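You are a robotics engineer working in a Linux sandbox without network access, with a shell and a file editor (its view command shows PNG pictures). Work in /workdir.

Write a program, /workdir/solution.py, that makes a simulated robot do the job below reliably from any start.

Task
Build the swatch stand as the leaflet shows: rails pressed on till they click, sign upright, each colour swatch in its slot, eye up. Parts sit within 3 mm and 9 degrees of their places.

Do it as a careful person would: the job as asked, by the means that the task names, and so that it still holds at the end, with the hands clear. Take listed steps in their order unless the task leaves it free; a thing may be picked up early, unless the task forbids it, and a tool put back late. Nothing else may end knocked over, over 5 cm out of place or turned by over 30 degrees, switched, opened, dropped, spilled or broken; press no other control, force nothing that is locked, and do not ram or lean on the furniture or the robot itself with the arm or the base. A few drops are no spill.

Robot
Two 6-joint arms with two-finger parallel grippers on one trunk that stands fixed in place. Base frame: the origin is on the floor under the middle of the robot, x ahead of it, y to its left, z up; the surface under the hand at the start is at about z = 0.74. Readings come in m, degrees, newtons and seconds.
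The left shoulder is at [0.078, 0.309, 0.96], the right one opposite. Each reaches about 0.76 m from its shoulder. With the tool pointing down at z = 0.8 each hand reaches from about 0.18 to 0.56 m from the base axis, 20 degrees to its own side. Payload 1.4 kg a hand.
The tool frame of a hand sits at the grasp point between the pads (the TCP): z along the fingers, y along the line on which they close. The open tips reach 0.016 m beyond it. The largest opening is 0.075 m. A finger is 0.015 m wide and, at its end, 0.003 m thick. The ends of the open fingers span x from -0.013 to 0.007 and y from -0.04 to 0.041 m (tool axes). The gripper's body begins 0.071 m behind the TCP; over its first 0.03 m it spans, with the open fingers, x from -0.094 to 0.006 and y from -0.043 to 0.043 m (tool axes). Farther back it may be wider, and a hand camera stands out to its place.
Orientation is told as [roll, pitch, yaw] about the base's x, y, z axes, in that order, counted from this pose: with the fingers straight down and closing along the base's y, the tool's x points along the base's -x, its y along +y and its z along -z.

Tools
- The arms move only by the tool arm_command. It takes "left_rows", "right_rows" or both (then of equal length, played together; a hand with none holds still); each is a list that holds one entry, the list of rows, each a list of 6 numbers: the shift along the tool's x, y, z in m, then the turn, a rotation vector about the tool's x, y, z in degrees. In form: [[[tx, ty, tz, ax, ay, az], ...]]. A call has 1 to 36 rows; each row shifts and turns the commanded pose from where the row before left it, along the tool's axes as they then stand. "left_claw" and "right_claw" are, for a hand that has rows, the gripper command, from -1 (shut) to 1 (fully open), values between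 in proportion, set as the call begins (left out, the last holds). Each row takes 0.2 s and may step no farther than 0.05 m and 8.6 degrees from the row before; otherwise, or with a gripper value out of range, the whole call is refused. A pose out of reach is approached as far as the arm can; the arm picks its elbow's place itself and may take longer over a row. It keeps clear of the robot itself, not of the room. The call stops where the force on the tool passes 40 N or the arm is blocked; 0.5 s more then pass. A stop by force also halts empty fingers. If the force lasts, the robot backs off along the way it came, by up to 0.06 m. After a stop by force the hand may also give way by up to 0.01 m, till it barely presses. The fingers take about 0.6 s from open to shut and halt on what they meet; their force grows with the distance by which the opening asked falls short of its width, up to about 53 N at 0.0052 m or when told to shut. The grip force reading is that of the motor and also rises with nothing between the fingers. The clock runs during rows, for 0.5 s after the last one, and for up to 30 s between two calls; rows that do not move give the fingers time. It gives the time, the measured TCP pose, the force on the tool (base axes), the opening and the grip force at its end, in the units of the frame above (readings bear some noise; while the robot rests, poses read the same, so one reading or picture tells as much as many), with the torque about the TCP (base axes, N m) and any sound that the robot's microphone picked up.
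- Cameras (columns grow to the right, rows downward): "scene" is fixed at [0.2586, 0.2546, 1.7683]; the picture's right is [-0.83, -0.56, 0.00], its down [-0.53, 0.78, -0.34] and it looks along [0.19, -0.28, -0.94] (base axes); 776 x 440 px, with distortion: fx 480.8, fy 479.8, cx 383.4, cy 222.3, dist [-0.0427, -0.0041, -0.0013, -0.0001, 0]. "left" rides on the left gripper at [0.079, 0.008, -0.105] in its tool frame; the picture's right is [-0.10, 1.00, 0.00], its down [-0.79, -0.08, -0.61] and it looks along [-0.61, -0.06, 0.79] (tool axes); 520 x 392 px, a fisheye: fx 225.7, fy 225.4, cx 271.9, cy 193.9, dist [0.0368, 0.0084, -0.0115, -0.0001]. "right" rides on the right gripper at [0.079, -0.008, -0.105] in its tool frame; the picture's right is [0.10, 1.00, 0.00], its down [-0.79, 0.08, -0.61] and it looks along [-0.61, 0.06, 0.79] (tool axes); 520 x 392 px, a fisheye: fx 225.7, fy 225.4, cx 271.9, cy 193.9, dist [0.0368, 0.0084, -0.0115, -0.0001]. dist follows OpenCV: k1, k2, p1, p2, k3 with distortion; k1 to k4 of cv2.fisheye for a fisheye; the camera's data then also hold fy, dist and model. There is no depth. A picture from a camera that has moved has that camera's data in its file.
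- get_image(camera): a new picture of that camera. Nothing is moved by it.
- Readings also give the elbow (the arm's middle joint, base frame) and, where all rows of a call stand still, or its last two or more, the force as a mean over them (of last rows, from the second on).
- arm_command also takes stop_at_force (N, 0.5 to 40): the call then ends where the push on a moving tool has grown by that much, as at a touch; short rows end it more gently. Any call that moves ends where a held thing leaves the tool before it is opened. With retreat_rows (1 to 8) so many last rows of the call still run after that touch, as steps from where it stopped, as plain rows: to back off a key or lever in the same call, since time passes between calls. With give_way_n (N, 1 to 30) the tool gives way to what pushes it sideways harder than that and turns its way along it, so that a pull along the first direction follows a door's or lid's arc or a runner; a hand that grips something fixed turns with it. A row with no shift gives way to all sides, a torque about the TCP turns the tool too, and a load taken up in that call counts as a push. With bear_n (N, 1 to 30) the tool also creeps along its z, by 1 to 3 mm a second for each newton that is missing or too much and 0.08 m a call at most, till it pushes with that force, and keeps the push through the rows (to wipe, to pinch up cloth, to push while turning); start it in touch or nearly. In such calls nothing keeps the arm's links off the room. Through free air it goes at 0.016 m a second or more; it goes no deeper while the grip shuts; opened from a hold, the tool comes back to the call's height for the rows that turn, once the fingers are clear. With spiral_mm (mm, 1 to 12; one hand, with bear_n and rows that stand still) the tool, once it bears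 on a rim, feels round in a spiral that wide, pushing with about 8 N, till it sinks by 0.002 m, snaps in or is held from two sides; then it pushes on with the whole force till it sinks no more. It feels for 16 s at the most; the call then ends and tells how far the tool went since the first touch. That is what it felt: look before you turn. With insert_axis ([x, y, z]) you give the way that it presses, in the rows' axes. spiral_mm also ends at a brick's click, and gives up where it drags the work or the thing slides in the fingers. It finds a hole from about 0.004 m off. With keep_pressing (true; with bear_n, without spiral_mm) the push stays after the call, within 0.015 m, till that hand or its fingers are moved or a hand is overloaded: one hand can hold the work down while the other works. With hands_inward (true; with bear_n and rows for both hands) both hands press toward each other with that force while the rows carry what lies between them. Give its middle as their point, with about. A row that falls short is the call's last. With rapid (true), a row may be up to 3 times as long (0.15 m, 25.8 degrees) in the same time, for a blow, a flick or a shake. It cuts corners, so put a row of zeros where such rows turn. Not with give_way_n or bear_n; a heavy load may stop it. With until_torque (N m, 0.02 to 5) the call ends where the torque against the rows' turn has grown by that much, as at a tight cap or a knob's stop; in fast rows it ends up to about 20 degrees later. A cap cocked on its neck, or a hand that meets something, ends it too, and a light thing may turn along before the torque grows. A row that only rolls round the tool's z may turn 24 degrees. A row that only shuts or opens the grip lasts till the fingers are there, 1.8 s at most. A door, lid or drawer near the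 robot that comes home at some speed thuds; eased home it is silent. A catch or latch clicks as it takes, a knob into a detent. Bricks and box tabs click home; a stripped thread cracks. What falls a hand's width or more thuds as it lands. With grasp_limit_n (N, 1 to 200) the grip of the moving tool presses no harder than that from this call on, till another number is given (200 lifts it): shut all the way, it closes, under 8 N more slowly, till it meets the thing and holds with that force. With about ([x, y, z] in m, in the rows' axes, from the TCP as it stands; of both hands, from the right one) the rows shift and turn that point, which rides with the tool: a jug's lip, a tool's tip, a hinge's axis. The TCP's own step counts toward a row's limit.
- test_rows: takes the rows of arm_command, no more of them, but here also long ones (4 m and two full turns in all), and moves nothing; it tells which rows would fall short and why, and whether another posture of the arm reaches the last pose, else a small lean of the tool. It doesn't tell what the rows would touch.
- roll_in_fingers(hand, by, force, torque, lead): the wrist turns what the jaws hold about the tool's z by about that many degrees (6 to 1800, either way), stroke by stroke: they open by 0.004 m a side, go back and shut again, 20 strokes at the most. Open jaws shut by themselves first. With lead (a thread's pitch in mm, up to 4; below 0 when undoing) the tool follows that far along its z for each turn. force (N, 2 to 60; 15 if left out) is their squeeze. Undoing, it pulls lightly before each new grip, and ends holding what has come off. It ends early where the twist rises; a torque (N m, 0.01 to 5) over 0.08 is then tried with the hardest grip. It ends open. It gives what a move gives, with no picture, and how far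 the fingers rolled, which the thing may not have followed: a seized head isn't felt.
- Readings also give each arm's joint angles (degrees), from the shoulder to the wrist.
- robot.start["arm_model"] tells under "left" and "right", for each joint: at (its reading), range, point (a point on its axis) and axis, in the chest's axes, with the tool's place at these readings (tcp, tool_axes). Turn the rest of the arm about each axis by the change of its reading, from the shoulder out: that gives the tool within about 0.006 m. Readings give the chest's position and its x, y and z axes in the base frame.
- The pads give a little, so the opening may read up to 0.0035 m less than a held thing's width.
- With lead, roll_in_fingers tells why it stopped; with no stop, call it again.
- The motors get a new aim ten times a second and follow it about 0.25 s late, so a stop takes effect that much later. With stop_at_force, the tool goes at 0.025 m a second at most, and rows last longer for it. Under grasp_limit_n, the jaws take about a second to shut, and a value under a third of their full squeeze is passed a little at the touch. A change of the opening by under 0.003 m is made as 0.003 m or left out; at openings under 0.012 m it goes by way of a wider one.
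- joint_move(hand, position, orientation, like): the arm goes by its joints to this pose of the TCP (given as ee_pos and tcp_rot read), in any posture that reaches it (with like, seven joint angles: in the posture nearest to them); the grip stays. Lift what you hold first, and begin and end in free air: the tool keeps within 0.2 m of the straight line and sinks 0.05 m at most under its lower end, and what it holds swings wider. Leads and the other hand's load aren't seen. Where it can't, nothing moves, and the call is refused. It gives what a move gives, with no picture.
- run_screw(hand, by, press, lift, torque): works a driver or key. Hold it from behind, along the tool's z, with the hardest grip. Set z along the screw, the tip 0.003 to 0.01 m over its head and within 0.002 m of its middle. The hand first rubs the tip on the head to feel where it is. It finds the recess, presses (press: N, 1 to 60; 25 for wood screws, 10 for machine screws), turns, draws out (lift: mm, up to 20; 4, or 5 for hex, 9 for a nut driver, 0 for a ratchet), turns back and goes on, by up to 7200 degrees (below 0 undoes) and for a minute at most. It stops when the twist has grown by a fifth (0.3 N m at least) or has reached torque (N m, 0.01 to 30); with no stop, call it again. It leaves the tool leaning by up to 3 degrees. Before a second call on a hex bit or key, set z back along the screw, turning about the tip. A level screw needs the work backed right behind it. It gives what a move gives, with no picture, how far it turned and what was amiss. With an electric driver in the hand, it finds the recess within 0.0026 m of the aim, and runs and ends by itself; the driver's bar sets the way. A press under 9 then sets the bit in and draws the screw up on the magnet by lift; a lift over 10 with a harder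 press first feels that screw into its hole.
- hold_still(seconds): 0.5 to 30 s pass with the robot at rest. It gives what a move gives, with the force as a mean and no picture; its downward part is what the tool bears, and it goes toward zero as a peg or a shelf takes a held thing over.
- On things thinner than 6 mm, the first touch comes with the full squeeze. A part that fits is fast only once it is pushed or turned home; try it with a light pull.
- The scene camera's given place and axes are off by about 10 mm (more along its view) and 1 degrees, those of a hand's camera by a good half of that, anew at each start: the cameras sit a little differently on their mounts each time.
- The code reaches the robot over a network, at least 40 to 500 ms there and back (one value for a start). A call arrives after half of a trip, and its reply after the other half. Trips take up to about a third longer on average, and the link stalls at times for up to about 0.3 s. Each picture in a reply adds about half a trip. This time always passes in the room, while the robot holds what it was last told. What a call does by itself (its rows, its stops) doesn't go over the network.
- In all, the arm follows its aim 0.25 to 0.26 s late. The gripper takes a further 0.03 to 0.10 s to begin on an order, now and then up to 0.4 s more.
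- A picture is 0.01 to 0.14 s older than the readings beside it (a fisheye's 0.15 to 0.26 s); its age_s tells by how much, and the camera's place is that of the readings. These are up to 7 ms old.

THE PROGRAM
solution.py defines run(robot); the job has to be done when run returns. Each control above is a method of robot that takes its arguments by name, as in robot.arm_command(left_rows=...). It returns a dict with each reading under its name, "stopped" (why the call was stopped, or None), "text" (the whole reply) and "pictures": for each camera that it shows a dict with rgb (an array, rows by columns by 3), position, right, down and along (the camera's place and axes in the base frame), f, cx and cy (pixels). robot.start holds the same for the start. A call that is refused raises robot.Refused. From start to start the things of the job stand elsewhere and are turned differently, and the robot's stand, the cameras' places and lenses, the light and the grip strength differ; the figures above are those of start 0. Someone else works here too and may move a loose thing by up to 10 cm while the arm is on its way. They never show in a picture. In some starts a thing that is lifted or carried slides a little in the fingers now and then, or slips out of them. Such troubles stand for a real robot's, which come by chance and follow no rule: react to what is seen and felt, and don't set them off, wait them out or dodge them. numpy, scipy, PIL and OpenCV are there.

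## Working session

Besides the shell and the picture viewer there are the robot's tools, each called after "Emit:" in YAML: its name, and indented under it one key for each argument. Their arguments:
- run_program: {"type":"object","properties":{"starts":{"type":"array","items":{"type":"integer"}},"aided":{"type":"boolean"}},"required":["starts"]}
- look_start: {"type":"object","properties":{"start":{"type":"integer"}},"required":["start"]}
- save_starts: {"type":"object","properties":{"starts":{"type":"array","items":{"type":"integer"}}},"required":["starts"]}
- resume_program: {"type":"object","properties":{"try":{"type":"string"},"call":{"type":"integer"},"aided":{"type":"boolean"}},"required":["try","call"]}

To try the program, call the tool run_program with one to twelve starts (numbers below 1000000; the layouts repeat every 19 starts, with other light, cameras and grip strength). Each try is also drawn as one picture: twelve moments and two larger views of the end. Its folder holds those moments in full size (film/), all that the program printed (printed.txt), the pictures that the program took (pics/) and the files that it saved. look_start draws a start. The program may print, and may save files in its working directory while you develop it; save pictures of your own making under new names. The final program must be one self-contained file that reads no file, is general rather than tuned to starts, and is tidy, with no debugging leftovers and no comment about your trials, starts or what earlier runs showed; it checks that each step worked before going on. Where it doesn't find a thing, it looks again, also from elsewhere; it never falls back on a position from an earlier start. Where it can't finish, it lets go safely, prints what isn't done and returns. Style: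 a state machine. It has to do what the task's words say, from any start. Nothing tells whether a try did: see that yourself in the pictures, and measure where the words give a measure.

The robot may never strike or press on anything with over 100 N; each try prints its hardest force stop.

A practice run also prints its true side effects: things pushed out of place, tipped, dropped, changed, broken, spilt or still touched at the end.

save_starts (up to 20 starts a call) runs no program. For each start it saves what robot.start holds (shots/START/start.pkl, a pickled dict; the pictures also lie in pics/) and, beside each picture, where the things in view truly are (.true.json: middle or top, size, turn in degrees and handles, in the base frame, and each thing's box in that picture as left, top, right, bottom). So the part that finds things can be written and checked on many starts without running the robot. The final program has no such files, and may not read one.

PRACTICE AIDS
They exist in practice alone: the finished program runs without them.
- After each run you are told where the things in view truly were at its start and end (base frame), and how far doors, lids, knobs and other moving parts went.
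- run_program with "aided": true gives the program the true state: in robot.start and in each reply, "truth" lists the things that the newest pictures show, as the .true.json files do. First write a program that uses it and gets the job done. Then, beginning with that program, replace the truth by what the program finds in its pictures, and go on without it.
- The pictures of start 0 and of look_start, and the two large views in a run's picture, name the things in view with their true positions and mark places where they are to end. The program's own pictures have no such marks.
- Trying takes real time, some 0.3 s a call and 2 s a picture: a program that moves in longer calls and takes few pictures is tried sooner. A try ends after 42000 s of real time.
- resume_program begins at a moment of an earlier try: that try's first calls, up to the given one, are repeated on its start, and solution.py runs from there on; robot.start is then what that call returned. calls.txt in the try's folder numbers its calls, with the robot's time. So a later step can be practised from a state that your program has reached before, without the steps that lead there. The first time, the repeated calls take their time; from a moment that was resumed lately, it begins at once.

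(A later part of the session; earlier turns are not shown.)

View /workdir/runs/038_start235/film.png

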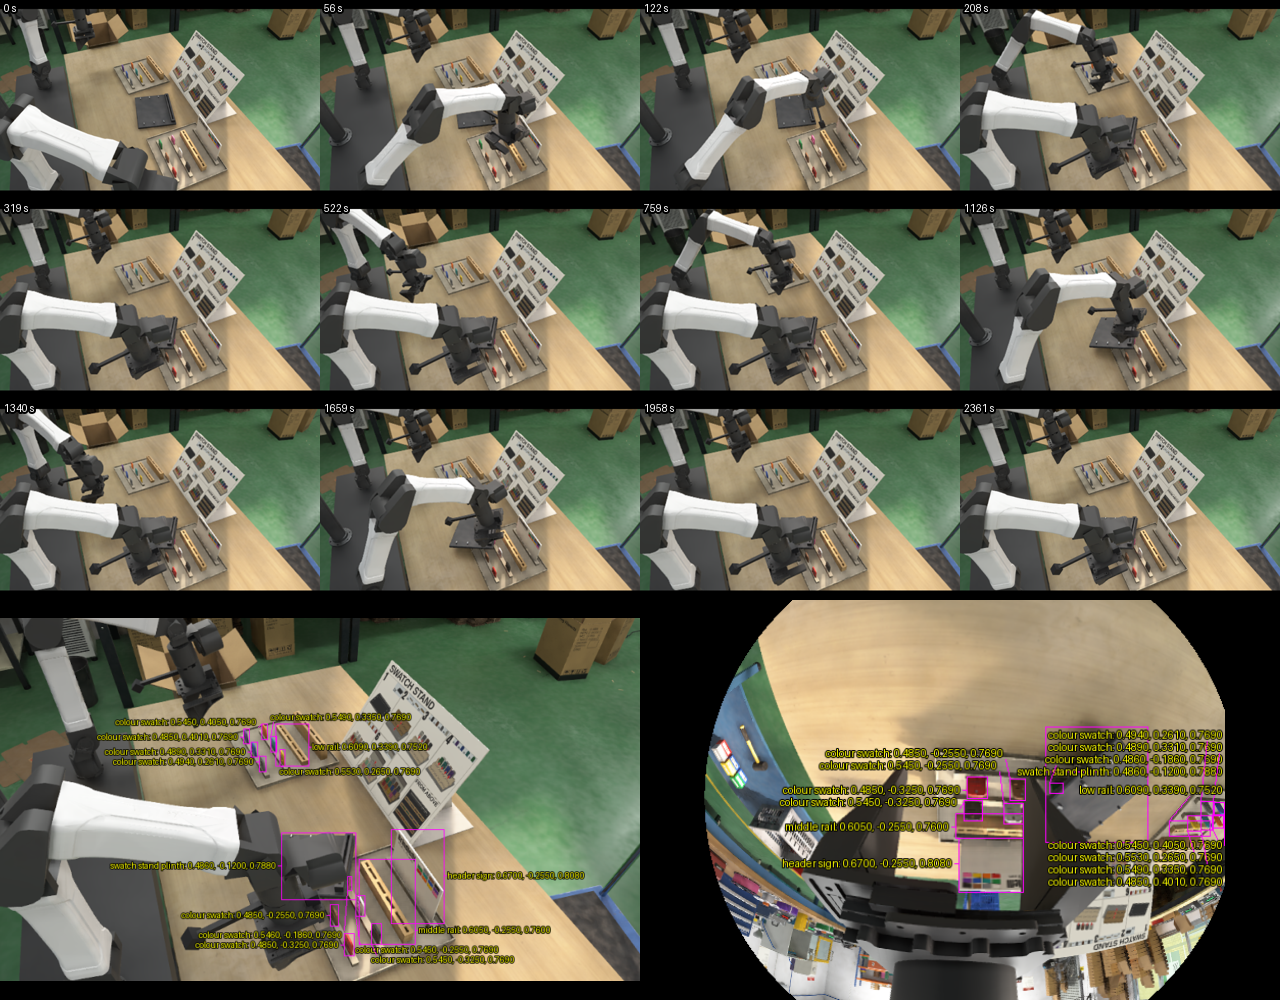

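```bash
cd /workdir; ls; wc -l src/*; cat solution.py | head -5; ls runs | tail -20
```

```text
dev
k0.py
mont.py
pics
runs
shots
solution.py
src
start0
v
      0 src/__pycache__
   1009 src/a_base.py
    310 src/b_rig.py
    805 src/c_job.py
   2124 total
import sys;sys.path.insert(0,'/workdir/dev')
from devw import run
037_start250
038_start201
038_start235
038_start250
038_start251
038_start252
038_start253
038_start254
038_start255
038_start256
038_start257
038_start258
038_start259
fake_start0
fake_start1
fake_start11
fake_start13
fake_start3
fake_start4
fake_start7wc: src/__pycache__: Is a directory
```

```bash
cd /workdir; sed -n 1,420p src/c_job.py
```

```text
from b_rig import *

# ---------------------------------------------------------------- the job

LEAN = 20
WORK_PLACE, WORK_YAW = np.array([345, -5, TABLE_Z]), 180
FALLEN = spread((5, 5, 5), (4, 3, 3))
IN_SLOT = spread((0.5, 0.3, 0.2), (2.5, 0.5, 1))
IN_TRAY = IN_SLOT[[1, 0, 2, 4, 3, 5]]
IN_JAWS = spread((1.0, 0.15, 1.0), (0.5, 1.0, 0.5))
SLID = spread((0.5, 0.05, 0.5), (0.1, 0.5, 0.1))
CLICKED = spread(0.3, (0.5, 0.1, 0.1))
LET_GO = spread((0.6, 0.4, 3), (3, 1, 1))
ASKEW = spread((4, 0.4, 4), (3, 12, 1))
HAND_OVER_X, HAND_OVER_Z = 420, 900
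FEELING_SPOTS = ((0, 0), (0, 2), (0, -2), (2.5, -1), (2.5, 1.5), (-2.5, 1), (-2.5, -1.5), (0, -4), (0, 4))
COLOUR_NAMES = [name for row in ROWS.values() for name in row]
SIGN_TILT = 4
PATIENCE = 8


def resting_poses(part, centre, yaws):
    """A part standing and lying on either side, for each yaw."""
    rests = [np.eye(4)] + [pose((0, side * part.height / 2, part.width / 2), rx(90 * side)) for side in (-1, 1)]
    return [[pose(centre, rz(yaw)) @ rest for yaw in yaws] for rest in rests]


def rolled(part, T):
    """The poses that a part takes as it rolls about its length."""
    level = Rotation.align_vectors([T[:3, 0], UP], [(1, 0, 0), UP], [np.inf, 1])[0].as_matrix()
    middle = part.height / 2 * UP
    return [pose(apply(T, middle), level @ rx(angle)) @ pose(-middle) for angle in range(0, 360, 30)]


def standing(part):
    return part.T[2, 2] > 0.7


def rest_frame(part, up=UP):
    """A frame (in the part's axes) under the middle of the face that is down, and the part's width and height there."""
    size, local = (part.high[0] - part.low[0])[:3], up @ part.T[:3, :3]
    k = np.argmax(np.abs(local) * (part.kind == "swatch", 1, 1))
    z = np.sign(local[k]) * np.eye(3)[k]
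    x = np.eye(3)[2 if part.kind == "swatch" and k < 2 else 0]
    y = np.cross(z, x)
    return pose(part.height / 2 * UP - size[k] / 2 * z, np.array([x, y, z]).T), size @ np.abs(y), size[k]


def side_room(points, bodies):
    """Least level distance from the points to anything that rises above them."""
    least = 25.0
    for body in bodies:
        out = body.outside(points)
        gaps = np.linalg.norm(np.maximum(out[..., :2], 0), axis=2) + np.minimum(out[..., :2].max(2), 0)
        least = min(least, np.where(out[..., 2] < 0, gaps, least).min())
    return least


class Grasp:
    """A tool pose T in a part's axes, with the way back from it and the width that the jaws will meet."""

    def __init__(self, arm, part, T, back, width, poor):
        self.arm, self.part, self.T, self.back, self.width, self.poor = arm, part, T, back, width, poor
        self.opening = self.cost = None

    def before(self, step):
        return self.part.T @ shifted(self.T, self.back * step)


class Job(Rig):
    """The state machine: each state is a method that returns the next one, or raises Trouble."""

    def __init__(self, robot):
        super().__init__(robot)
        self.plinth, self.sign = make_plinth(self.belief), make_sign(self.belief)
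        self.trays = {arm: make_tray(self.belief) for arm in self.arms}
        self.rails = {name: make_rail(self.belief, name) for name in ("low", "middle", "high")}
        self.swatches = [make_swatch(self.belief) for _ in COLOUR_NAMES]
        self.views, self.todo, self.done, self.lost, self.left_out = {}, [], [], [], []
        self.arm = self.grasp = None
        self.troubles, self.slides, self.placing, self.homes = 0, 0, False, {}

    # ------------------------------------------------------------ finding things

    def park(self, arm):
        place = tool_pose((330, 340 * arm.side, 930 + 60 * (arm.held is self.sign)), 0, 10)
        if distance(arm.T, place)[0] > 25:
            self.travel(arm, place)

    def view_from(self, arm, T):
        """Takes a free hand to a viewpoint if that is within reach and clear. Returns whether it did."""
        if arm.held or arm.room(T) < 2 or clearance(apply(T, gripper_points(75)), self.obstacles(arm)) < 12:
            return False
        self.park(self.other(arm))
        self.travel(arm, T, 75)
        return True

    def middle(self):
        return np.mean([tray.T[1, 3] for tray in self.trays.values()])

    def calibrate(self):
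        """Finds how each camera sits on its hand from pictures of the fingers."""
        for arm in self.arms:
            self.move(arm, tool_pose((310, 330 * arm.side, 900), 0, 0), opening=75)
            for opening in (75, 30):
                self.grip(arm, opening)
                view = self.look(arm)
                fit(view, [arm], lambda: Marks.on_fingers(view), 0.4)
        return self.find_trays

    def find_trays(self):
        for arm, tray in self.trays.items():
            if tray not in self.scene:
                self.find_tray(arm, tray)
        leaflet = make_leaflet(self.belief)
        leaflet.mean = pose(np.mean([tray.T[:3, 3] for tray in self.trays.values()], 0))
        self.unseen.append(leaflet)
        return self.find_parts

    def find_tray(self, arm, tray):
        """Finds a tray and the colours of its swatches, and keeps three pictures of it."""
        for x, y, yaw in ((430, 300, 0), (400, 240, 15), (400, 370, -15), (470, 300, 0)):
            self.move(arm, tool_pose((x, y * arm.side, 970), yaw * arm.side, 15), opening=75)
            view = self.look(arm)
            poses = [pose((545, 305 * arm.side, TABLE_Z), rz(turn)) for turn in range(-15, 16, 3)]
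            if hunt([view], tray, [], poses, grid(140, 180, 5, 5), 0.85, bonus=swatch_contrast):
                break
        else:
            raise Trouble(f"the {arm.name} tray is not to be seen")
        swatches = [swatch for swatch in self.swatches if not swatch.parent][:len(TRAY_PLACES)]
        for swatch, place in zip(swatches, TRAY_PLACES):
            swatch.put(tray, pose((*place, TRAY_FLOOR), rz(-90)), IN_TRAY)
            tray.hole(*place, STRIP_TOP, 2.6, 15.8, chamfer=0)
        self.scene += [tray, *swatches]
        self.views[tray] = [view]
        self.name_swatches()
        self.see(view, tray, *swatches)
        self.store(view, tray)
        for side in (1, -1):
            self.move(arm, self.within_reach(arm, tool_pose(apply(tray.T, (-45, 10 * side, 150)), 70 * side, 10)))
            view = self.look(arm)
            if self.see(view, tray, *swatches):
                self.views[tray].append(self.store(view, tray))
        self.name_swatches()
        self.move(arm, tool_pose((330, 340 * arm.side, 930), 0, 10))

    def name_swatches(self):
        found = [swatch for swatch in self.swatches if swatch.parent]
        colours = [swatch_colour(self.views[swatch.parent], swatch) for swatch in found]
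        for swatch, name in zip(found, name_colours(colours, COLOUR_NAMES)):
            swatch.name, swatch.colour[:] = name + " swatch", COLOURS[name]
        self.note([s.name[:5] for s in found], np.array(colours[-6:]).round().tolist())

    def find_parts(self):
        """Finds the sign and the rails in the pictures of the trays."""
        def stand_sign(tray):
            self.sign.put(tray, pose((SIGN_STRIP_X, 0, TRAY_FLOOR), rz(-90)), IN_TRAY)
            return sum(Marks.on_bodies(view, [self.sign], self.scene + [self.sign]).score() for view in self.views[tray])

        self.note("sign", [stand_sign(t) for t in self.trays.values()])
        tray = max(self.trays.values(), key=stand_sign)
        stand_sign(tray)
        tray.box((SIGN_STRIP_X - 7, -95, TRAY_FLOOR), (SIGN_STRIP_X + 7, 95, STRIP_TOP), "tray")
        self.scene.append(self.sign)
        start, sightings = self.belief.save(), []
        for rail, (tray, views) in product(self.rails.values(), self.views.items()):
            for poses in resting_poses(rail, apply(tray.T, (55, 0, TRAY_FLOOR)), yaw_of(tray.T) + np.arange(-114, -65, 6)):
                if hunt(views, rail, self.scene, poses, grid(65, 36, 4, 6, tray.T[:3, :3]), 0.33, tries=3, bonus=apart_from(self.scene, rail)):
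                    evidence = sum(Marks.on_bodies(view, [rail], self.scene + [rail]).evidence() for view in views)
                    sightings.append((evidence, rail, views, rail.T))
                self.belief.restore(start)
        self.note([(round(e), r.name[0], T[:3, 3].round().tolist()) for e, r, _, T in sightings])
        for _, rail, views, T in sorted(sightings, key=lambda sighting: -sighting[0]):
            if rail not in self.scene and choose(views, rail, self.scene, [T], ON_LEVEL, 0.25, apart_from(self.scene, rail)):
                self.scene.append(rail)
        self.lost = [rail for rail in self.rails.values() if rail not in self.scene]
        for rail in self.lost:
            rail.mean = pose((500, self.middle(), TABLE_Z))
        self.views = {}
        return self.read_leaflet

    def read_leaflet(self):
        """Gives each part its seat and puts the parts in the leaflet's order."""
        for row, rail in self.rails.items():
            rail.holder, rail.seat = self.plinth, pose((0, RAIL_Y[row], RAIL_Z))
        named = {swatch.name: swatch for swatch in self.swatches}
        self.todo = list(self.rails.values())
        for row, names in ROWS.items():
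            for name, x in zip(names, SLOT_X):
                swatch = named[name + " swatch"]
                swatch.holder, swatch.seat = self.rails[row], pose((x, 0, RAIL_HEIGHT[row] - SLOT_DEPTH))
                self.todo.append(swatch)
        self.sign.holder, self.sign.seat = self.plinth, pose((0, RIDGE_Y, RIDGE_TOP - RIDGE_DEPTH))
        self.todo.append(self.sign)
        return self.find_plinth

    def find_plinth(self):
        self.plinth.mean = pose((470, self.middle(), TABLE_Z))
        for arm in self.arms:
            self.move(arm, tool_pose((460, self.middle() + 70 * arm.side, 950), -25 * arm.side, 25))
            view = self.look(arm)
            self.see(view, *family(self.trays[arm], self.scene))
            poses = [self.plinth.T @ pose(rotation=rz(yaw)) for yaw in range(0, 360, 6)]
            if self.plinth in self.scene:
                self.keep_track(view, [self.plinth])
            elif hunt([view], self.plinth, self.scene, poses, grid(170, 130, 8, 8), 0.55, blur=3):
                self.scene.append(self.plinth)
            self.park(arm)
        if self.plinth not in self.scene:
            self.lost.insert(0, self.plinth)
        return self.search

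    def look_around(self, place, thing):
        """Pictures of a place from up to three sides, each tied to the things that are known there."""
        views, known = [], [body for body in self.scene if body not in family(thing, self.scene)]
        for arm in sorted(self.arms, key=lambda arm: np.linalg.norm(arm.base - place)):
            bearing = np.degrees(np.arctan2(*(place - arm.base)[1::-1])) + 7 * self.troubles - 15
            for turn in (0, 60, -60):
                if len(views) < 3 and self.view_from(arm, self.within_reach(arm, looking_at(place, bearing + turn, 20, 290))):
                    view = self.look(arm)
                    for holder in (body for body in (*self.trays.values(), self.plinth) if body in known):
                        self.see(view, *family(holder, known))
                    views.append(self.store(view))
        return views

    def search(self):
        """Finds whatever is lost: first around where it was, then all over the table."""
        while self.lost:
            thing = self.lost[0]
            last = np.r_[thing.T[:2, 3], TABLE_Z]
            others = [np.array([x, self.middle() + y, TABLE_Z]) for x in (330, 540) for y in (-300, 0, 300)]
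            for place in [last] + sorted(others, key=lambda place: np.linalg.norm(place - last)):
                if self.locate(thing, place, self.look_around(place, thing)):
                    break
            else:
                if thing.kind in ("swatch", "sign"):
                    return self.give_up
                raise Trouble(f"the {thing.name} is not to be seen")
            self.scene += [thing] * (thing not in self.scene)
            self.lost.remove(thing)
        return self.draw_plinth

    def locate(self, thing, place, views):
        """Looks for a thing in pictures of a place. Returns whether it was found."""
        if not views:
            return False
        if thing.kind in ("plinth", "tray"):
            turns = range(0, 360, 6) if thing is self.plinth else range(-24, 25, 4)
            poses = [pose(place, rz(yaw_of(thing.T) + turn)) for turn in turns]
            score = hunt(views, thing, self.scene, poses, grid(140, 140, 7, 7), 0.5, blur=3)
        else:
            silhouette = Silhouette(views, thing, [body for body in self.scene if body is not thing])
            shifts = np.vstack([grid(144, 144, 8, 8) + height * UP for height in (3, 17, 35)])
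            poses = resting_poses(thing, place, range(0, 360 if thing is self.sign else 180, 9))
            guesses = silhouette.guesses(sum(poses, []), shifts)
            self.info = [(T, silhouette.cover(apply(T, silhouette.points), 1) / 2) for T in guesses]
            if thing.kind == "rail":
                guesses = [T for guess in guesses for T in rolled(thing, guess)]
            score = choose(views, thing, self.scene, [thing.T, thing.holder.T @ thing.seat, *guesses], FALLEN, 0.55, silhouette.bonus)
        self.note("located", thing.name, score, thing.T[:3, 3], yaw_of(thing.T), thing.T[:3, 2])
        return score > 0

    def observe(self, arm, part):
        """Takes a picture, fits the things near the hand and then the part. Returns how well that fits."""
        view = self.look(arm)
        needed = self.plinth if part.parent in self.arms and part is self.arm.held and self.placing else part.parent
        for holder in (*self.trays.values(), self.plinth):
            bodies = [body for body in family(holder, self.scene) if body is not part]
            if needed in bodies:
                self.keep_track(view, bodies)
            elif holder is not part and np.linalg.norm((holder.T - arm.T)[:2, 3]) < 200:
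                self.see(view, *bodies, need=0.55)
        if part.parent in self.arms:
            edge_on = part.parent is arm and part.kind != "rail"
            return self.follow(view, [part], [k * SLID for k in ((0,) if edge_on else (1, 5, 14))], TIPS)
        if part.parent:
            return self.follow(view, [part], (0, ASKEW) if part.parent is part.holder else (0,))
        self.keep_track(view, family(part, self.scene))

    # ------------------------------------------------------------ setting the plinth

    def work_room(self, T):
        """The least margin with which both hands reach the seats of a plinth that stands at T."""
        places = [(x, RAIL_Y[row], RAIL_Z + RAIL_HEIGHT[row] + 90) for row in ("low", "high") for x in SLOT_X[::3]]
        places += [(8, RAIL_Y[row], RAIL_Z + 4) for row in self.rails if self.rails[row] in self.todo]
        return min(arm.room(T @ tips_at(place, 180, LEAN)) for place in places for arm in self.arms)

    def work_pose(self):
        """Where the plinth is best worked on: between the trays, its front to the left."""
        rim = np.array([(x, y, 6) for x in np.linspace(-210, 105, 22) for y in np.linspace(-92, 92, 13)])
        things = [body for body in self.scene if not body.parent and body is not self.plinth]
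        poses = [pose(WORK_PLACE + step, rz(WORK_YAW)) for step in sorted(grid(20, 100, 10, 10), key=np.linalg.norm)]
        return max(poses, key=lambda T: min(self.work_room(T), 20) + 5 * min(side_room(apply(T, rim), things), 10))

    def plinth_way(self, goal):
        start = self.plinth.T
        if abs(wrap(WORK_YAW - yaw_of(start))) < 15 and start[0, 3] < goal[0, 3] + 30:
            return between(start, goal, 10, 3)
        open_place = pose((WORK_PLACE[0] + 20, self.middle(), TABLE_Z), start[:3, :3])
        turned = pose(open_place[:3, 3], goal[:3, :3])
        return between(start, open_place, 10, 5) + between(open_place, turned, 10, 5) + between(turned, goal, 10, 5)

    def plan_slide(self, body, way):
        """A hold on one of its bars that takes a body far along its way, and how far."""
        plans, free = [], [arm for arm in self.arms if not arm.held]
        for arm, (bar, width), x, yaw, lean, tilt in product(free, body.bars, (0, -35, 35, -70, 70, -88, 88), (0, 180), (LEAN, 5, 35), range(-24, 25, 8)):
            grasp = Grasp(arm, body, bar @ tips_at((x, 0, 0.2 * abs(tilt)), yaw, lean, tilt), UP, width, False)
            room = min(arm.room(grasp.before(0)), arm.room(grasp.before(30)))
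            if room > 5:
                steps = next((k for k, T in enumerate(way) if arm.room(T @ grasp.T) < 8 or tilt and T[0, 3] < WORK_PLACE[0] + 90), len(way))
                worth = min(steps, 25) + 0.3 * steps + 5 * (steps == len(way)) - abs(tilt) - abs(x) / 20 - abs(lean - LEAN) / 10 + min(room, 20) / 10
                plans.append((worth, steps, grasp))
        for _, steps, grasp in sorted(plans, key=lambda plan: -plan[0]):
            grasp.opening = grasp.width + 22
            points = gripper_points(grasp.opening)
            if steps and min(clearance(apply(grasp.before(step), points), self.obstacles(grasp.arm)) for step in (0, 25)) > 0:
                return grasp, steps
        raise Trouble(f"there is no way to slide the {body.name}", body)

    def slide(self, body, way):
        """Slides the plinth or a tray over the table, as far along a way as one hold allows."""
        grasp, steps = self.plan_slide(body, way)
        self.note("plan", body.name, grasp.arm.name, steps, len(way), grasp.T[:3, 3], grasp.T[:3, 2], way[-1][:2, 3])
        arm, across = grasp.arm, unit(grasp.T[:3, 1] * (1, 1, 0))
        self.park(self.other(arm))
        self.close_in(grasp, 85)
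        self.shut(grasp)
        held = inv(body.T) @ arm.T
        held = shifted(held, across * (across @ (grasp.T - held)[:3, 3]))
        self.move(arm, *[shifted(T @ held, UP) for T in way[:steps]], pace=15, free=False)
        at = arm.T @ inv(held)
        body.put(None, pose((*at[:2, 3], TABLE_Z), rz(yaw_of(at))), ON_LEVEL)
        self.grip(arm, grasp.opening)
        self.move(arm, self.within_reach(arm, shifted(arm.T, 60 * UP)))
        self.observe(arm, body)

    def draw_plinth(self):
        """Slides and turns the plinth until both hands can work on it."""
        goal, turn = self.work_pose(), abs(wrap(WORK_YAW - yaw_of(self.plinth.T)))
        self.note("room", self.work_room(goal), self.work_room(self.plinth.T), turn)
        if turn < 8 and self.work_room(self.plinth.T) > min(self.work_room(goal) - 8, 15) - 2 * self.slides:
            return self.next_part
        self.count_slide()
        self.slide(self.plinth, self.plinth_way(goal))
        for arm in self.arms:
            self.park(arm)
        return self.draw_plinth

    def count_slide(self):
        self.slides += 1
        if self.slides > 16:
            raise Trouble("sliding does not bring things within reach")

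    def draw_tray(self):
        """Slides a tray nearer, until the next part can be drawn straight up out of its slot."""
        part = self.todo[0]
        tray, start = part.parent, part.parent.mean
        rim = np.array([(x, y, 6) for x in np.linspace(-127, 127, 13) for y in (-135, 135)])
        for length, bearing in product(range(10, 200, 10), (0, -15, 15, -30, 30)):
            step = -rz(bearing)[:, 0]
            tray.mean = shifted(start, length * step)
            if side_room(apply(tray.T, rim), [self.plinth]) > 0 and self.plan_grasp(part, 1.5 + length / 50):
                break
        else:
            tray.mean = start
            raise Trouble("there is no way to take the " + part.name, part)
        tray.mean = start
        self.homes.setdefault(tray, start)
        self.count_slide()
        self.slide(tray, between(start, shifted(start, (length + 10) * step), 10, 3))
        return self.pick

    def return_trays(self):
        """Slides the trays that were drawn nearer back to where they stood."""
        for tray, home in self.homes.items():
            if distance(tray.T, home)[0] > 20:
                self.count_slide()
                self.slide(tray, between(tray.T, home, 10, 3))
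                return self.return_trays
        return self.inspect

    # ------------------------------------------------------------ taking parts

    def next_part(self):
        if not self.todo:
            return self.return_trays
        part, self.placing = self.todo[0], False
        if part.parent not in self.arms:
            if part.kind != "rail" and self.at_seat(part):
                return self.check
            return self.pick if standing(part) else self.read_part
        self.arm = part.parent
        if part.mean[2, 2] < -0.7:
            return self.carry
        return self.hand_over if self.rights(self.arm, part, inv(part.mean)) else self.set_down

    def read_part(self):
        """Looks at a part that lies to see which way its slots or its eye point."""
        part = self.todo[0]
        middle = apply(part.T, part.height / 2 * UP)
        for turn, reach, side, arm in product((0, 25, -25, 50, -50), (190, 230), (90, -90), self.arms):
            if self.view_from(arm, looking_at(middle, yaw_of(part.T) + side + turn, 25, reach)):
                self.observe(arm, part)
                self.other_way_up(self.look(arm), part, 0.1)
                break
        return self.pick

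    def grasps(self, part):
        """Ways to take a part from above, cheapest first: cost, place, bite, yaw, lean and tilt."""
        deepest = min(max(rest_frame(part)[2] - 3, 4), dict(rail=22, swatch=14, sign=16)[part.kind])
        if part.kind == "rail":
            spots = (0, 30, 60, 88) if standing(part) else (55, 70, 85)
            places = {side * x: (x - spots[0]) / 10 for x in spots for side in (-1, 1)}
        else:
            places = {0: 0} if standing(part) else {-12: 0, -18: 1, -5: 2}
        tilts = (-3, 0, 3) if part.parent else range(-34, 35, 2)
        return sorted((places[x] + abs(tilt) / 2 + abs(lean - LEAN) / 8 + 12 * (deepest / bite - 1), x, bite, yaw, lean, tilt)
                      for x, bite, yaw, lean, tilt in product(places, np.linspace(deepest, 3, 11), (0, 180), (LEAN, 5, -10), tilts))

    @staticmethod
```

```bash
cd /workdir; sed -n 420,805p src/c_job.py
```

```text
    @staticmethod
    def rights(arm, part, T):
        """Whether handing a part over from a grasp leaves it more upright in the other hand."""
        if part.kind == "rail":
            return T[0, 3] * np.sign(T[0, 0]) < -38 and T[2, 1] * arm.side < 0.5
        return T[2, 0] > 0.7 and T[2, 3] < part.height / 2

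    def serves(self, grasp):
        """Whether a grasp suits what comes after it."""
        arm, part, T = grasp.arm, grasp.part, grasp.T
        if not standing(part):
            return self.rights(arm, part, T)
        if part is not self.sign and T[0, 0] < 0:
            T = pose(rotation=rz(180)) @ T
        return T[0, 0] > 0 and arm.room(part.holder.T @ part.seat @ self.upright(T)) > 0

    @staticmethod
    def upright(T):
        """A grasp as it is once the jaws have set the part's faces along their own."""
        return tips_at(apply(T, TIPS), 180, -np.degrees(np.arcsin(T[2, 0])))

    def plan_grasp(self, part, least=np.inf):
        """The cheapest grasp of a part that is within reach, clear of its neighbours and well clear of the loose
        swatches, if there is one. A poor one only serves to slide a rail."""
        rest, width, height = rest_frame(part)
        best, things = None, self.scene + self.unseen
        loose = [swatch for swatch in self.swatches if swatch is not part]
        for (cost, x, bite, yaw, lean, tilt), arm in product(self.grasps(part), self.arms):
            if cost >= least:
                break
            grasp = Grasp(arm, part, rest @ tips_at((x, 0, height - bite - width / 2 * abs(rx(tilt)[2, 1])), yaw, lean, tilt),
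                          rest[:3, :3] @ rz(yaw) @ rx(tilt) @ UP, width, bite < min(7, height - 1) or abs(x) > 30 and standing(part))
            way = [grasp.before(step) for step in (0, 10, 25)]
            if min(arm.room(way[0]), arm.room(way[2])) < 3:
                continue
            if not self.serves(grasp):
                grasp.poor, cost = True, cost + 25
            if cost >= least or grasp.poor and part.kind != "rail":
                continue
            for opening in np.minimum(width + np.array([16, 10, 24]), 75):
                gap = min(clearance(apply(T, gripper_points(opening)), things) for T in way)
                total = cost + 4 * max(0, 2.5 - gap) ** 2 + 0.2 * max(0, 6 - gap) + max(0, 3 - arm.room(way[0]) / 10)
                if gap <= 0 or total >= least:
                    continue
                spare = min(clearance(apply(way[0], gripper_points(size)), loose, 0) for size in (opening, width))
                total += max(0, 5 - spare) ** 2
                if spare > 0 and total < least:
                    best, least, grasp.opening, grasp.cost = grasp, total, opening, total
                    self.info = (x, bite, yaw, lean, tilt, gap, spare)
        return best

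    def close_in(self, grasp, far=60):
        """Brings the open jaws around a part, guided by pictures."""
        arm, part = grasp.arm, grasp.part
        self.travel(arm, self.within_reach(arm, grasp.before(far)), grasp.opening)
        for step, within in ((25, 2.5), (0, 1.5), (None, None)):
            self.observe(arm, part)
            if step == 0:
                self.settle(arm, grasp.before(25), 2.5, 1)
            if step is not None:
                self.move(arm, grasp.before(step), pace=10 + step)
        self.settle(arm, grasp.before(0), 1.5, 2)

    def shut(self, grasp):
        self.grip(grasp.arm, 0)
        if not grasp.width - 3 < grasp.arm.opening < grasp.width + 6:
            self.grip(grasp.arm, grasp.opening)
            raise Trouble(f"the {grasp.part.name} is not between the fingers", grasp.part)

    def take(self, grasp):
        """Shuts the jaws, which sets the part's faces along their own."""
        arm, part = grasp.arm, grasp.part
        self.shut(grasp)
        T = inv(arm.T) @ part.T
        face = T[:3, np.abs(T[1, :3]).argmax()]
        turn = Rotation.align_vectors([(0, 1, 0)], [face * np.sign(face[1])])[0].as_matrix()
        T = shifted(pose(rotation=turn) @ shifted(T, -TIPS), TIPS)
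        T[1, 3] -= apply(T, (0, 0, part.height / 2))[1]
        part.put(arm, T, IN_JAWS)
        arm.held, arm.grip_width = part, grasp.width

    def let_go(self, arm, holder, sigma):
        part, arm.held = arm.held, None
        part.put(holder, inv(holder.T) @ part.T if holder else part.T, sigma)
        self.grip(arm, min(arm.grip_width + 14, 75))

    def pick(self):
        part = self.todo[0]
        in_tray = part.parent in self.trays.values()
        grasp = self.plan_grasp(part, 8 if in_tray else np.inf)
        if not grasp and in_tray:
            return self.draw_tray
        if not grasp:
            raise Trouble("there is no way to take the " + part.name, part)
        self.note("grasp", part.name, grasp.cost, grasp.arm.name, grasp.opening, np.round(self.info, 1))
        arm, self.arm, self.grasp = grasp.arm, grasp.arm, grasp
        self.park(self.other(arm))
        self.close_in(grasp)
        if grasp.poor and not self.at_seat(part):
            return self.pull_free
        self.take(grasp)
        if part.kind == "rail" and self.at_seat(part):
            return self.press
        start = arm.T
        self.move(arm, shifted(start, 18 * UP), pace=6, free=False, rest=0)
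        self.move(arm, self.within_reach(arm, shifted(start, 65 * UP)), rest=1)
        return self.next_part

    def pull_free(self):
        """Slides a rail that is hemmed in or far off to where it can be taken well."""
        arm, part = self.arm, self.grasp.part
        start, (rest, width, _) = part.T, rest_frame(part)
        things = [body for body in self.obstacles(arm) if body is not part]
        foot = apply(start @ rest, [(x, y * width, 5) for x in np.linspace(-99, 99, 23) for y in (-0.5, 0.5)])
        steps = np.array(list(product((0, -20, 20, -50, 50, -90, 90), (0, -10, 10, -20, 20, -30, 30, -60, 60), (0,)))) @ rz(yaw_of(start)).T
        least, shift, enough = np.inf, np.zeros(3), min(2, side_room(foot, things) - 0.5)
        for step in sorted(steps[1:], key=np.linalg.norm):
            if arm.room(shifted(arm.T, step)) > 2 and all(side_room(foot + step * k / 6, things) > enough for k in range(1, 7)):
                part.mean, price = shifted(start, step), np.linalg.norm(step) / 20
                grasp = self.plan_grasp(part, least - price - 0.5)
                if grasp:
                    least, shift = grasp.cost + price, step
        part.mean = start
        self.note("pull", shift, least)
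        self.count_slide()
        self.shut(self.grasp)
        self.move(arm, shifted(arm.T, shift), pace=6, free=False)
        part.mean = shifted(start, shift)
        part.loosen(ON_LEVEL)
        self.grip(arm, self.grasp.opening)
        self.move(arm, self.within_reach(arm, shifted(arm.T, 50 * UP)))
        self.observe(arm, part)
        return self.pick

    def hand_over(self):
        """Turns a part that lay on its side halfway up and lets the other hand take it from its own side."""
        giver, taker, part = self.arm, self.other(self.arm), self.arm.held
        stage = pose((HAND_OVER_X, 0, HAND_OVER_Z), rx(45 * giver.side))
        rest, width, height = rest_frame(part, -giver.side * giver.T[:3, 1] if part.kind == "rail" else part.T[:3, 2])
        place = min((stage @ pose(rotation=rz(yaw)) @ inv(rest) for yaw in (0, 180)), key=lambda T: (T @ inv(part.mean))[2, 2])
        spot = (-8, 0, max(height - 20, 3)) if part.kind == "rail" else (0, 0, height - 14)
        grasp = Grasp(taker, part, inv(place) @ stage @ tips_at(spot, 0, LEAN), rest[:3, 2], width, False)
        grasp.opening = width + 20
        self.travel(giver, place @ inv(part.mean))
        self.observe(giver, part)
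        if part.kind == "rail":
            self.travel(taker, self.within_reach(taker, grasp.before(70)), grasp.opening)
            if self.other_way_up(self.look(taker), part, 12):
                raise Trouble(f"the {part.name} is the other way up")
        self.close_in(grasp, 70)
        self.take(grasp)
        giver.held = None
        self.grip(giver, min(giver.grip_width + 24, 75))
        self.move(giver, giver.T @ pose((0, 0, -40)), giver.T @ pose((0, 0, -90)), pace=15)
        self.park(giver)
        self.observe(taker, part)
        return self.next_part

    def put_on_table(self, arm):
        """Sets what a hand holds down on a free place."""
        part = arm.held
        rest = rest_frame(part, -arm.T[:3, 2])[0]
        points, things = self.outline(arm, 60), self.obstacles(arm)
        poses = [pose((x, y * arm.side, TABLE_Z), rz(yaw)) @ inv(rest) @ inv(part.mean)
                 for x, y, yaw in product((310, 270), (290, 350, 230, 410), (90, -90, 0, 180))]
        T = max(poses, key=lambda T: min(arm.room(T), clearance(apply(shifted(T, 25 * UP), points), things),
                                         side_room(apply(T @ part.mean, part.points), things), 15))
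        self.park(self.other(arm))
        self.travel(arm, shifted(T, 50 * UP))
        self.move(arm, shifted(T, -2 * UP), pace=6, free=False)
        part.mean = inv(arm.T) @ T @ part.mean
        self.let_go(arm, None, ON_LEVEL)
        self.move(arm, shifted(arm.T, 60 * UP))
        return part

    def set_down(self):
        """Lays down a part that has to be taken another way."""
        self.observe(self.arm, self.put_on_table(self.arm))
        return self.next_part

    # ------------------------------------------------------------ placing parts

    def over_seat(self, part, height):
        """The tool pose that holds a part this far above its seat."""
        return part.holder.T @ shifted(part.seat, height * UP) @ inv(part.mean)

    def offset(self, part):
        """Shift (mm) and turn (degrees) of a part from its seat, in its holder's axes."""
        T = inv(part.holder.T) @ part.T
        step = difference(part.seat, T @ pose(rotation=rz(180 * (T[0, 0] < 0 and part is not self.sign))))
        return np.r_[step[:3], np.degrees(step[3:])]

    def at_seat(self, part):
        return np.all(np.abs(self.offset(part)) < ((3, 3, 7, 8, 4, 3) if part.kind == "rail" else (2.5, 2.5, 4, 8.5, 5, 5)))

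    def carry(self):
        """Brings a part over its seat and sees how it sits in the fingers. A hand sees its own swatch or sign
        edge-on, so for these the other hand watches too."""
        arm, part, self.placing = self.arm, self.arm.held, True
        if part is not self.sign and self.over_seat(part, 0)[0, 0] > 0:
            part.mean = part.mean @ pose(rotation=rz(180))
        eyes = [arm] if part.kind == "rail" else [self.other(arm), arm]
        self.travel(arm, self.within_reach(arm, self.over_seat(part, part.depth + 55)))
        if part.kind != "rail":
            self.watch(eyes[0], apply(part.T, (0, 0, 20)))
        from_high = [self.observe(eye, part) for eye in eyes]
        if part.kind == "rail" and slots_agree(self.look(arm), part, self.scene) is False:
            part.turn_over()
            raise Trouble(f"the {part.name} is the other way up")
        self.move(arm, self.over_seat(part, part.depth + 15))
        from_low = [self.observe(eye, part) for eye in eyes]
        if not (from_high[0] or from_low[0]) and self.troubles < 2:
            raise Trouble(f"the {part.name} is not to be seen in the fingers")
        return self.lead_in if part is self.sign else self.insert

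    def lead_in(self):
        """Dips one corner of the sign into the ridge, slides it to the slot's end and brings the other corner down."""
        arm, sign = self.arm, self.sign
        corner = np.array([sign.high[0, 0], 0, 0])

        def tipped(inset, aside, height, tilt=SIGN_TILT):
            return self.plinth.T @ sign.seat @ pose(corner + (-inset, aside, height), ry(tilt)) @ pose(-corner) @ inv(sign.mean)

        def corner_heights():
            self.observe(self.other(arm), sign)
            self.note("corners", self.offset(sign), apply(inv(self.plinth.T @ sign.seat) @ sign.T, corner))
            return apply(inv(self.plinth.T @ sign.seat) @ sign.T, [corner, -corner])[:, 2]

        for aside in -arm.side * np.array([0.7, 0.7, 2.5, -1.5]):
            self.move(arm, tipped(5, aside, sign.depth + 4), pace=6)
            self.observe(arm, sign)
            corner_heights()
            self.settle(arm, tipped(5, aside, sign.depth + 4), 0.8, 2)
            self.move(arm, tipped(5, aside, sign.depth - 7), pace=2, free=False)
            if corner_heights()[0] < sign.depth - 3.5:
                break
        else:
            raise Trouble("the sign's corner does not find the slot")
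        self.move(arm, tipped(-2, 0, sign.depth - 7), tipped(-2, 0, 3, 0), tipped(0, 0, 0, 0), pace=2, free=False)
        if corner_heights().max() > 5:
            raise Trouble("the sign does not go in")
        return self.release

    def insert(self):
        arm, part = self.arm, self.arm.held
        self.move(arm, self.over_seat(part, part.depth + 4))
        self.observe(arm, part)
        self.note("off", self.offset(part))
        self.settle(arm, self.over_seat(part, part.depth + 4), 1.2, 2)
        if distance(arm.T, self.over_seat(part, part.depth + 4))[0] > 6:
            raise Trouble(f"the {part.name} cannot be brought over its seat")
        self.move(arm, self.over_seat(part, 0), pace=3, free=False)
        self.note("in", self.offset(part))
        return self.feel

    def feel(self):
        """Circles and twists a part that stands on the rim, at one spot after the other, till it sinks in."""
        arm, part = self.arm, self.arm.held
        rim, spots = self.offset(part)[2], list(FEELING_SPOTS)
        while (here := self.offset(part))[2] > part.depth - (3 if part.kind == "rail" else 5.5):
            if not spots:
                raise Trouble(f"the {part.name} does not go in")
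            spot = spots.pop(0)
            middle = np.r_[here[:2] if here[2] < min(rim - 0.8, part.depth - 2) else spot, min(here[2], part.depth)]
            way = [pose(middle + 2 * rz(angle)[:, 1], rz(2 * np.sin(np.radians(1.5 * angle)))) for angle in range(0, 481, 30)]
            self.move(arm, *[part.holder.T @ part.seat @ T @ inv(part.mean) for T in (*way, pose(middle))], load=4.5)
            self.note("felt", spot, self.offset(part))
        if np.abs(here[:2]).max() > 5:
            raise Trouble(f"the {part.name} has come down beside its seat")
        return self.press

    def press(self):
        """Presses a rail till it clicks, and a swatch lightly onto the floor of its slot."""
        arm, part = self.arm, self.arm.held
        if part.kind != "rail":
            self.push(arm, [1, 2, 3, 4])
            return self.release
        for force in (29, 37):
            if not self.clicks:
                self.push(arm, [*np.linspace(5, force, 7), force, force, force / 2, 2])
        if not self.clicks:
            raise Trouble(f"the {part.name} does not click")
        return self.release

    def release(self):
        arm, part = self.arm, self.arm.held
        self.plinth.loosen(PUSHED)
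        self.note("pressed", self.offset(part))
        self.move(arm, shifted(arm.T, -max(self.offset(part)[2], 0) * UP), free=False)
        self.note("let go", self.offset(part))
        self.let_go(arm, part.holder, IN_SLOT)
        part.put(part.holder, part.seat, CLICKED if part.kind == "rail" else LET_GO)
        self.move(arm, shifted(arm.T, 45 * UP), pace=15)
        return self.check

    def viewpoints(self, place):
        """Takes a hand to one view of a place on the stand after the other, and yields that hand."""
        left, right = self.arms
        self.watch(left, place)
        yield left
        for arm, yaw in ((left, -85), (left, -50), (right, 70), (left, -115)):
            if self.view_from(arm, looking_at(place, yaw, 25, 190)):
                yield arm

    def in_place(self, part):
        """Looks at a part until it is plainly seen in its place; if it never is, the clearest picture decides."""
        verdicts = []
        for arm in self.viewpoints(apply(part.holder.T @ part.seat, (part.height - 5) * UP)):
            part.put(part.holder, part.seat, LET_GO)
            seen = self.observe(arm, part)
            self.note("left", seen, self.offset(part))
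            if seen > 0.6 and self.at_seat(part):
                return True
            verdicts.append((seen, seen and self.at_seat(part)))
        return max(verdicts)[1]

    def check(self):
        """A rail has shown by its click that it is home; anything else has to be seen in its place."""
        part = self.todo[0]
        if part.kind == "rail":
            self.plinth.bars.append((shifted(part.seat, max(part.height - 16, 4) * UP), part.width))
        elif not self.in_place(part):
            raise Trouble(f"the {part.name} is not in its place", part)
        self.done.append(self.todo.pop(0))
        self.troubles = self.clicks = 0
        return self.next_part

    # ------------------------------------------------------------ ending and recovering

    def inspect(self):
        """Looks at every loose part of the finished stand once more."""
        self.park(self.arms[1])
        for part in sorted((part for part in self.done if part.kind != "rail"), key=lambda part: part.seat[0, 3]):
            if not self.in_place(part):
                self.done.remove(part)
                self.todo.append(part)
                raise Trouble(f"the {part.name} has left its place", part)
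        return self.finish

    def finish(self):
        for arm in self.arms:
            self.park(arm)

    def give_up(self):
        """Lets go safely, and goes on with the other parts unless they depend on this one."""
        for arm in self.arms:
            if arm.held:
                self.put_on_table(arm)
        if not self.todo or self.todo[0].kind == "rail":
            return self.finish
        self.left_out.append(self.todo.pop(0))
        self.lost = [thing for thing in self.lost if thing not in self.left_out]
        self.troubles = 0
        return self.search

    def back_off(self):
        """Gets both hands clear; what they hold stays in them. After repeated trouble the arms are trusted less."""
        for arm in sorted(self.arms, key=lambda arm: bool(arm.held)):
            if self.troubles > 1:
                self.belief.fade(arm.block[:12], 0.9, np.r_[OFFSET_SIGMA, SAG_SIGMA])
            if arm.held:
                self.move(arm, self.within_reach(arm, shifted(arm.T, 50 * UP)), pace=15)
            elif clearance(apply(arm.T, gripper_points(round(arm.opening))), self.scene) < 20:
                self.move(arm, self.within_reach(arm, shifted(arm.T, -50 * arm.T[:3, 2])), pace=15)
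            self.park(arm)
        if self.troubles > PATIENCE:
            return self.give_up
        return self.search if self.todo or self.done else self.find_trays

    def step(self, state):
        return state()

    def run(self, state=None):
        state = state or self.calibrate
        while state:
            try:
                state = self.step(state)
            except (Trouble, self.robot.Refused) as trouble:
                self.note("TROUBLE", trouble)
                self.troubles += 1
                lost = getattr(trouble, "lost", None)
                if lost and lost.parent not in self.arms and lost not in self.lost:
                    self.lost.append(lost)
                state = self.back_off if self.troubles <= PATIENCE + 3 else None
        if self.left_out or self.todo or not self.done:
            print("Not done:", ", ".join(part.name for part in self.left_out + self.todo) or "everything")
```

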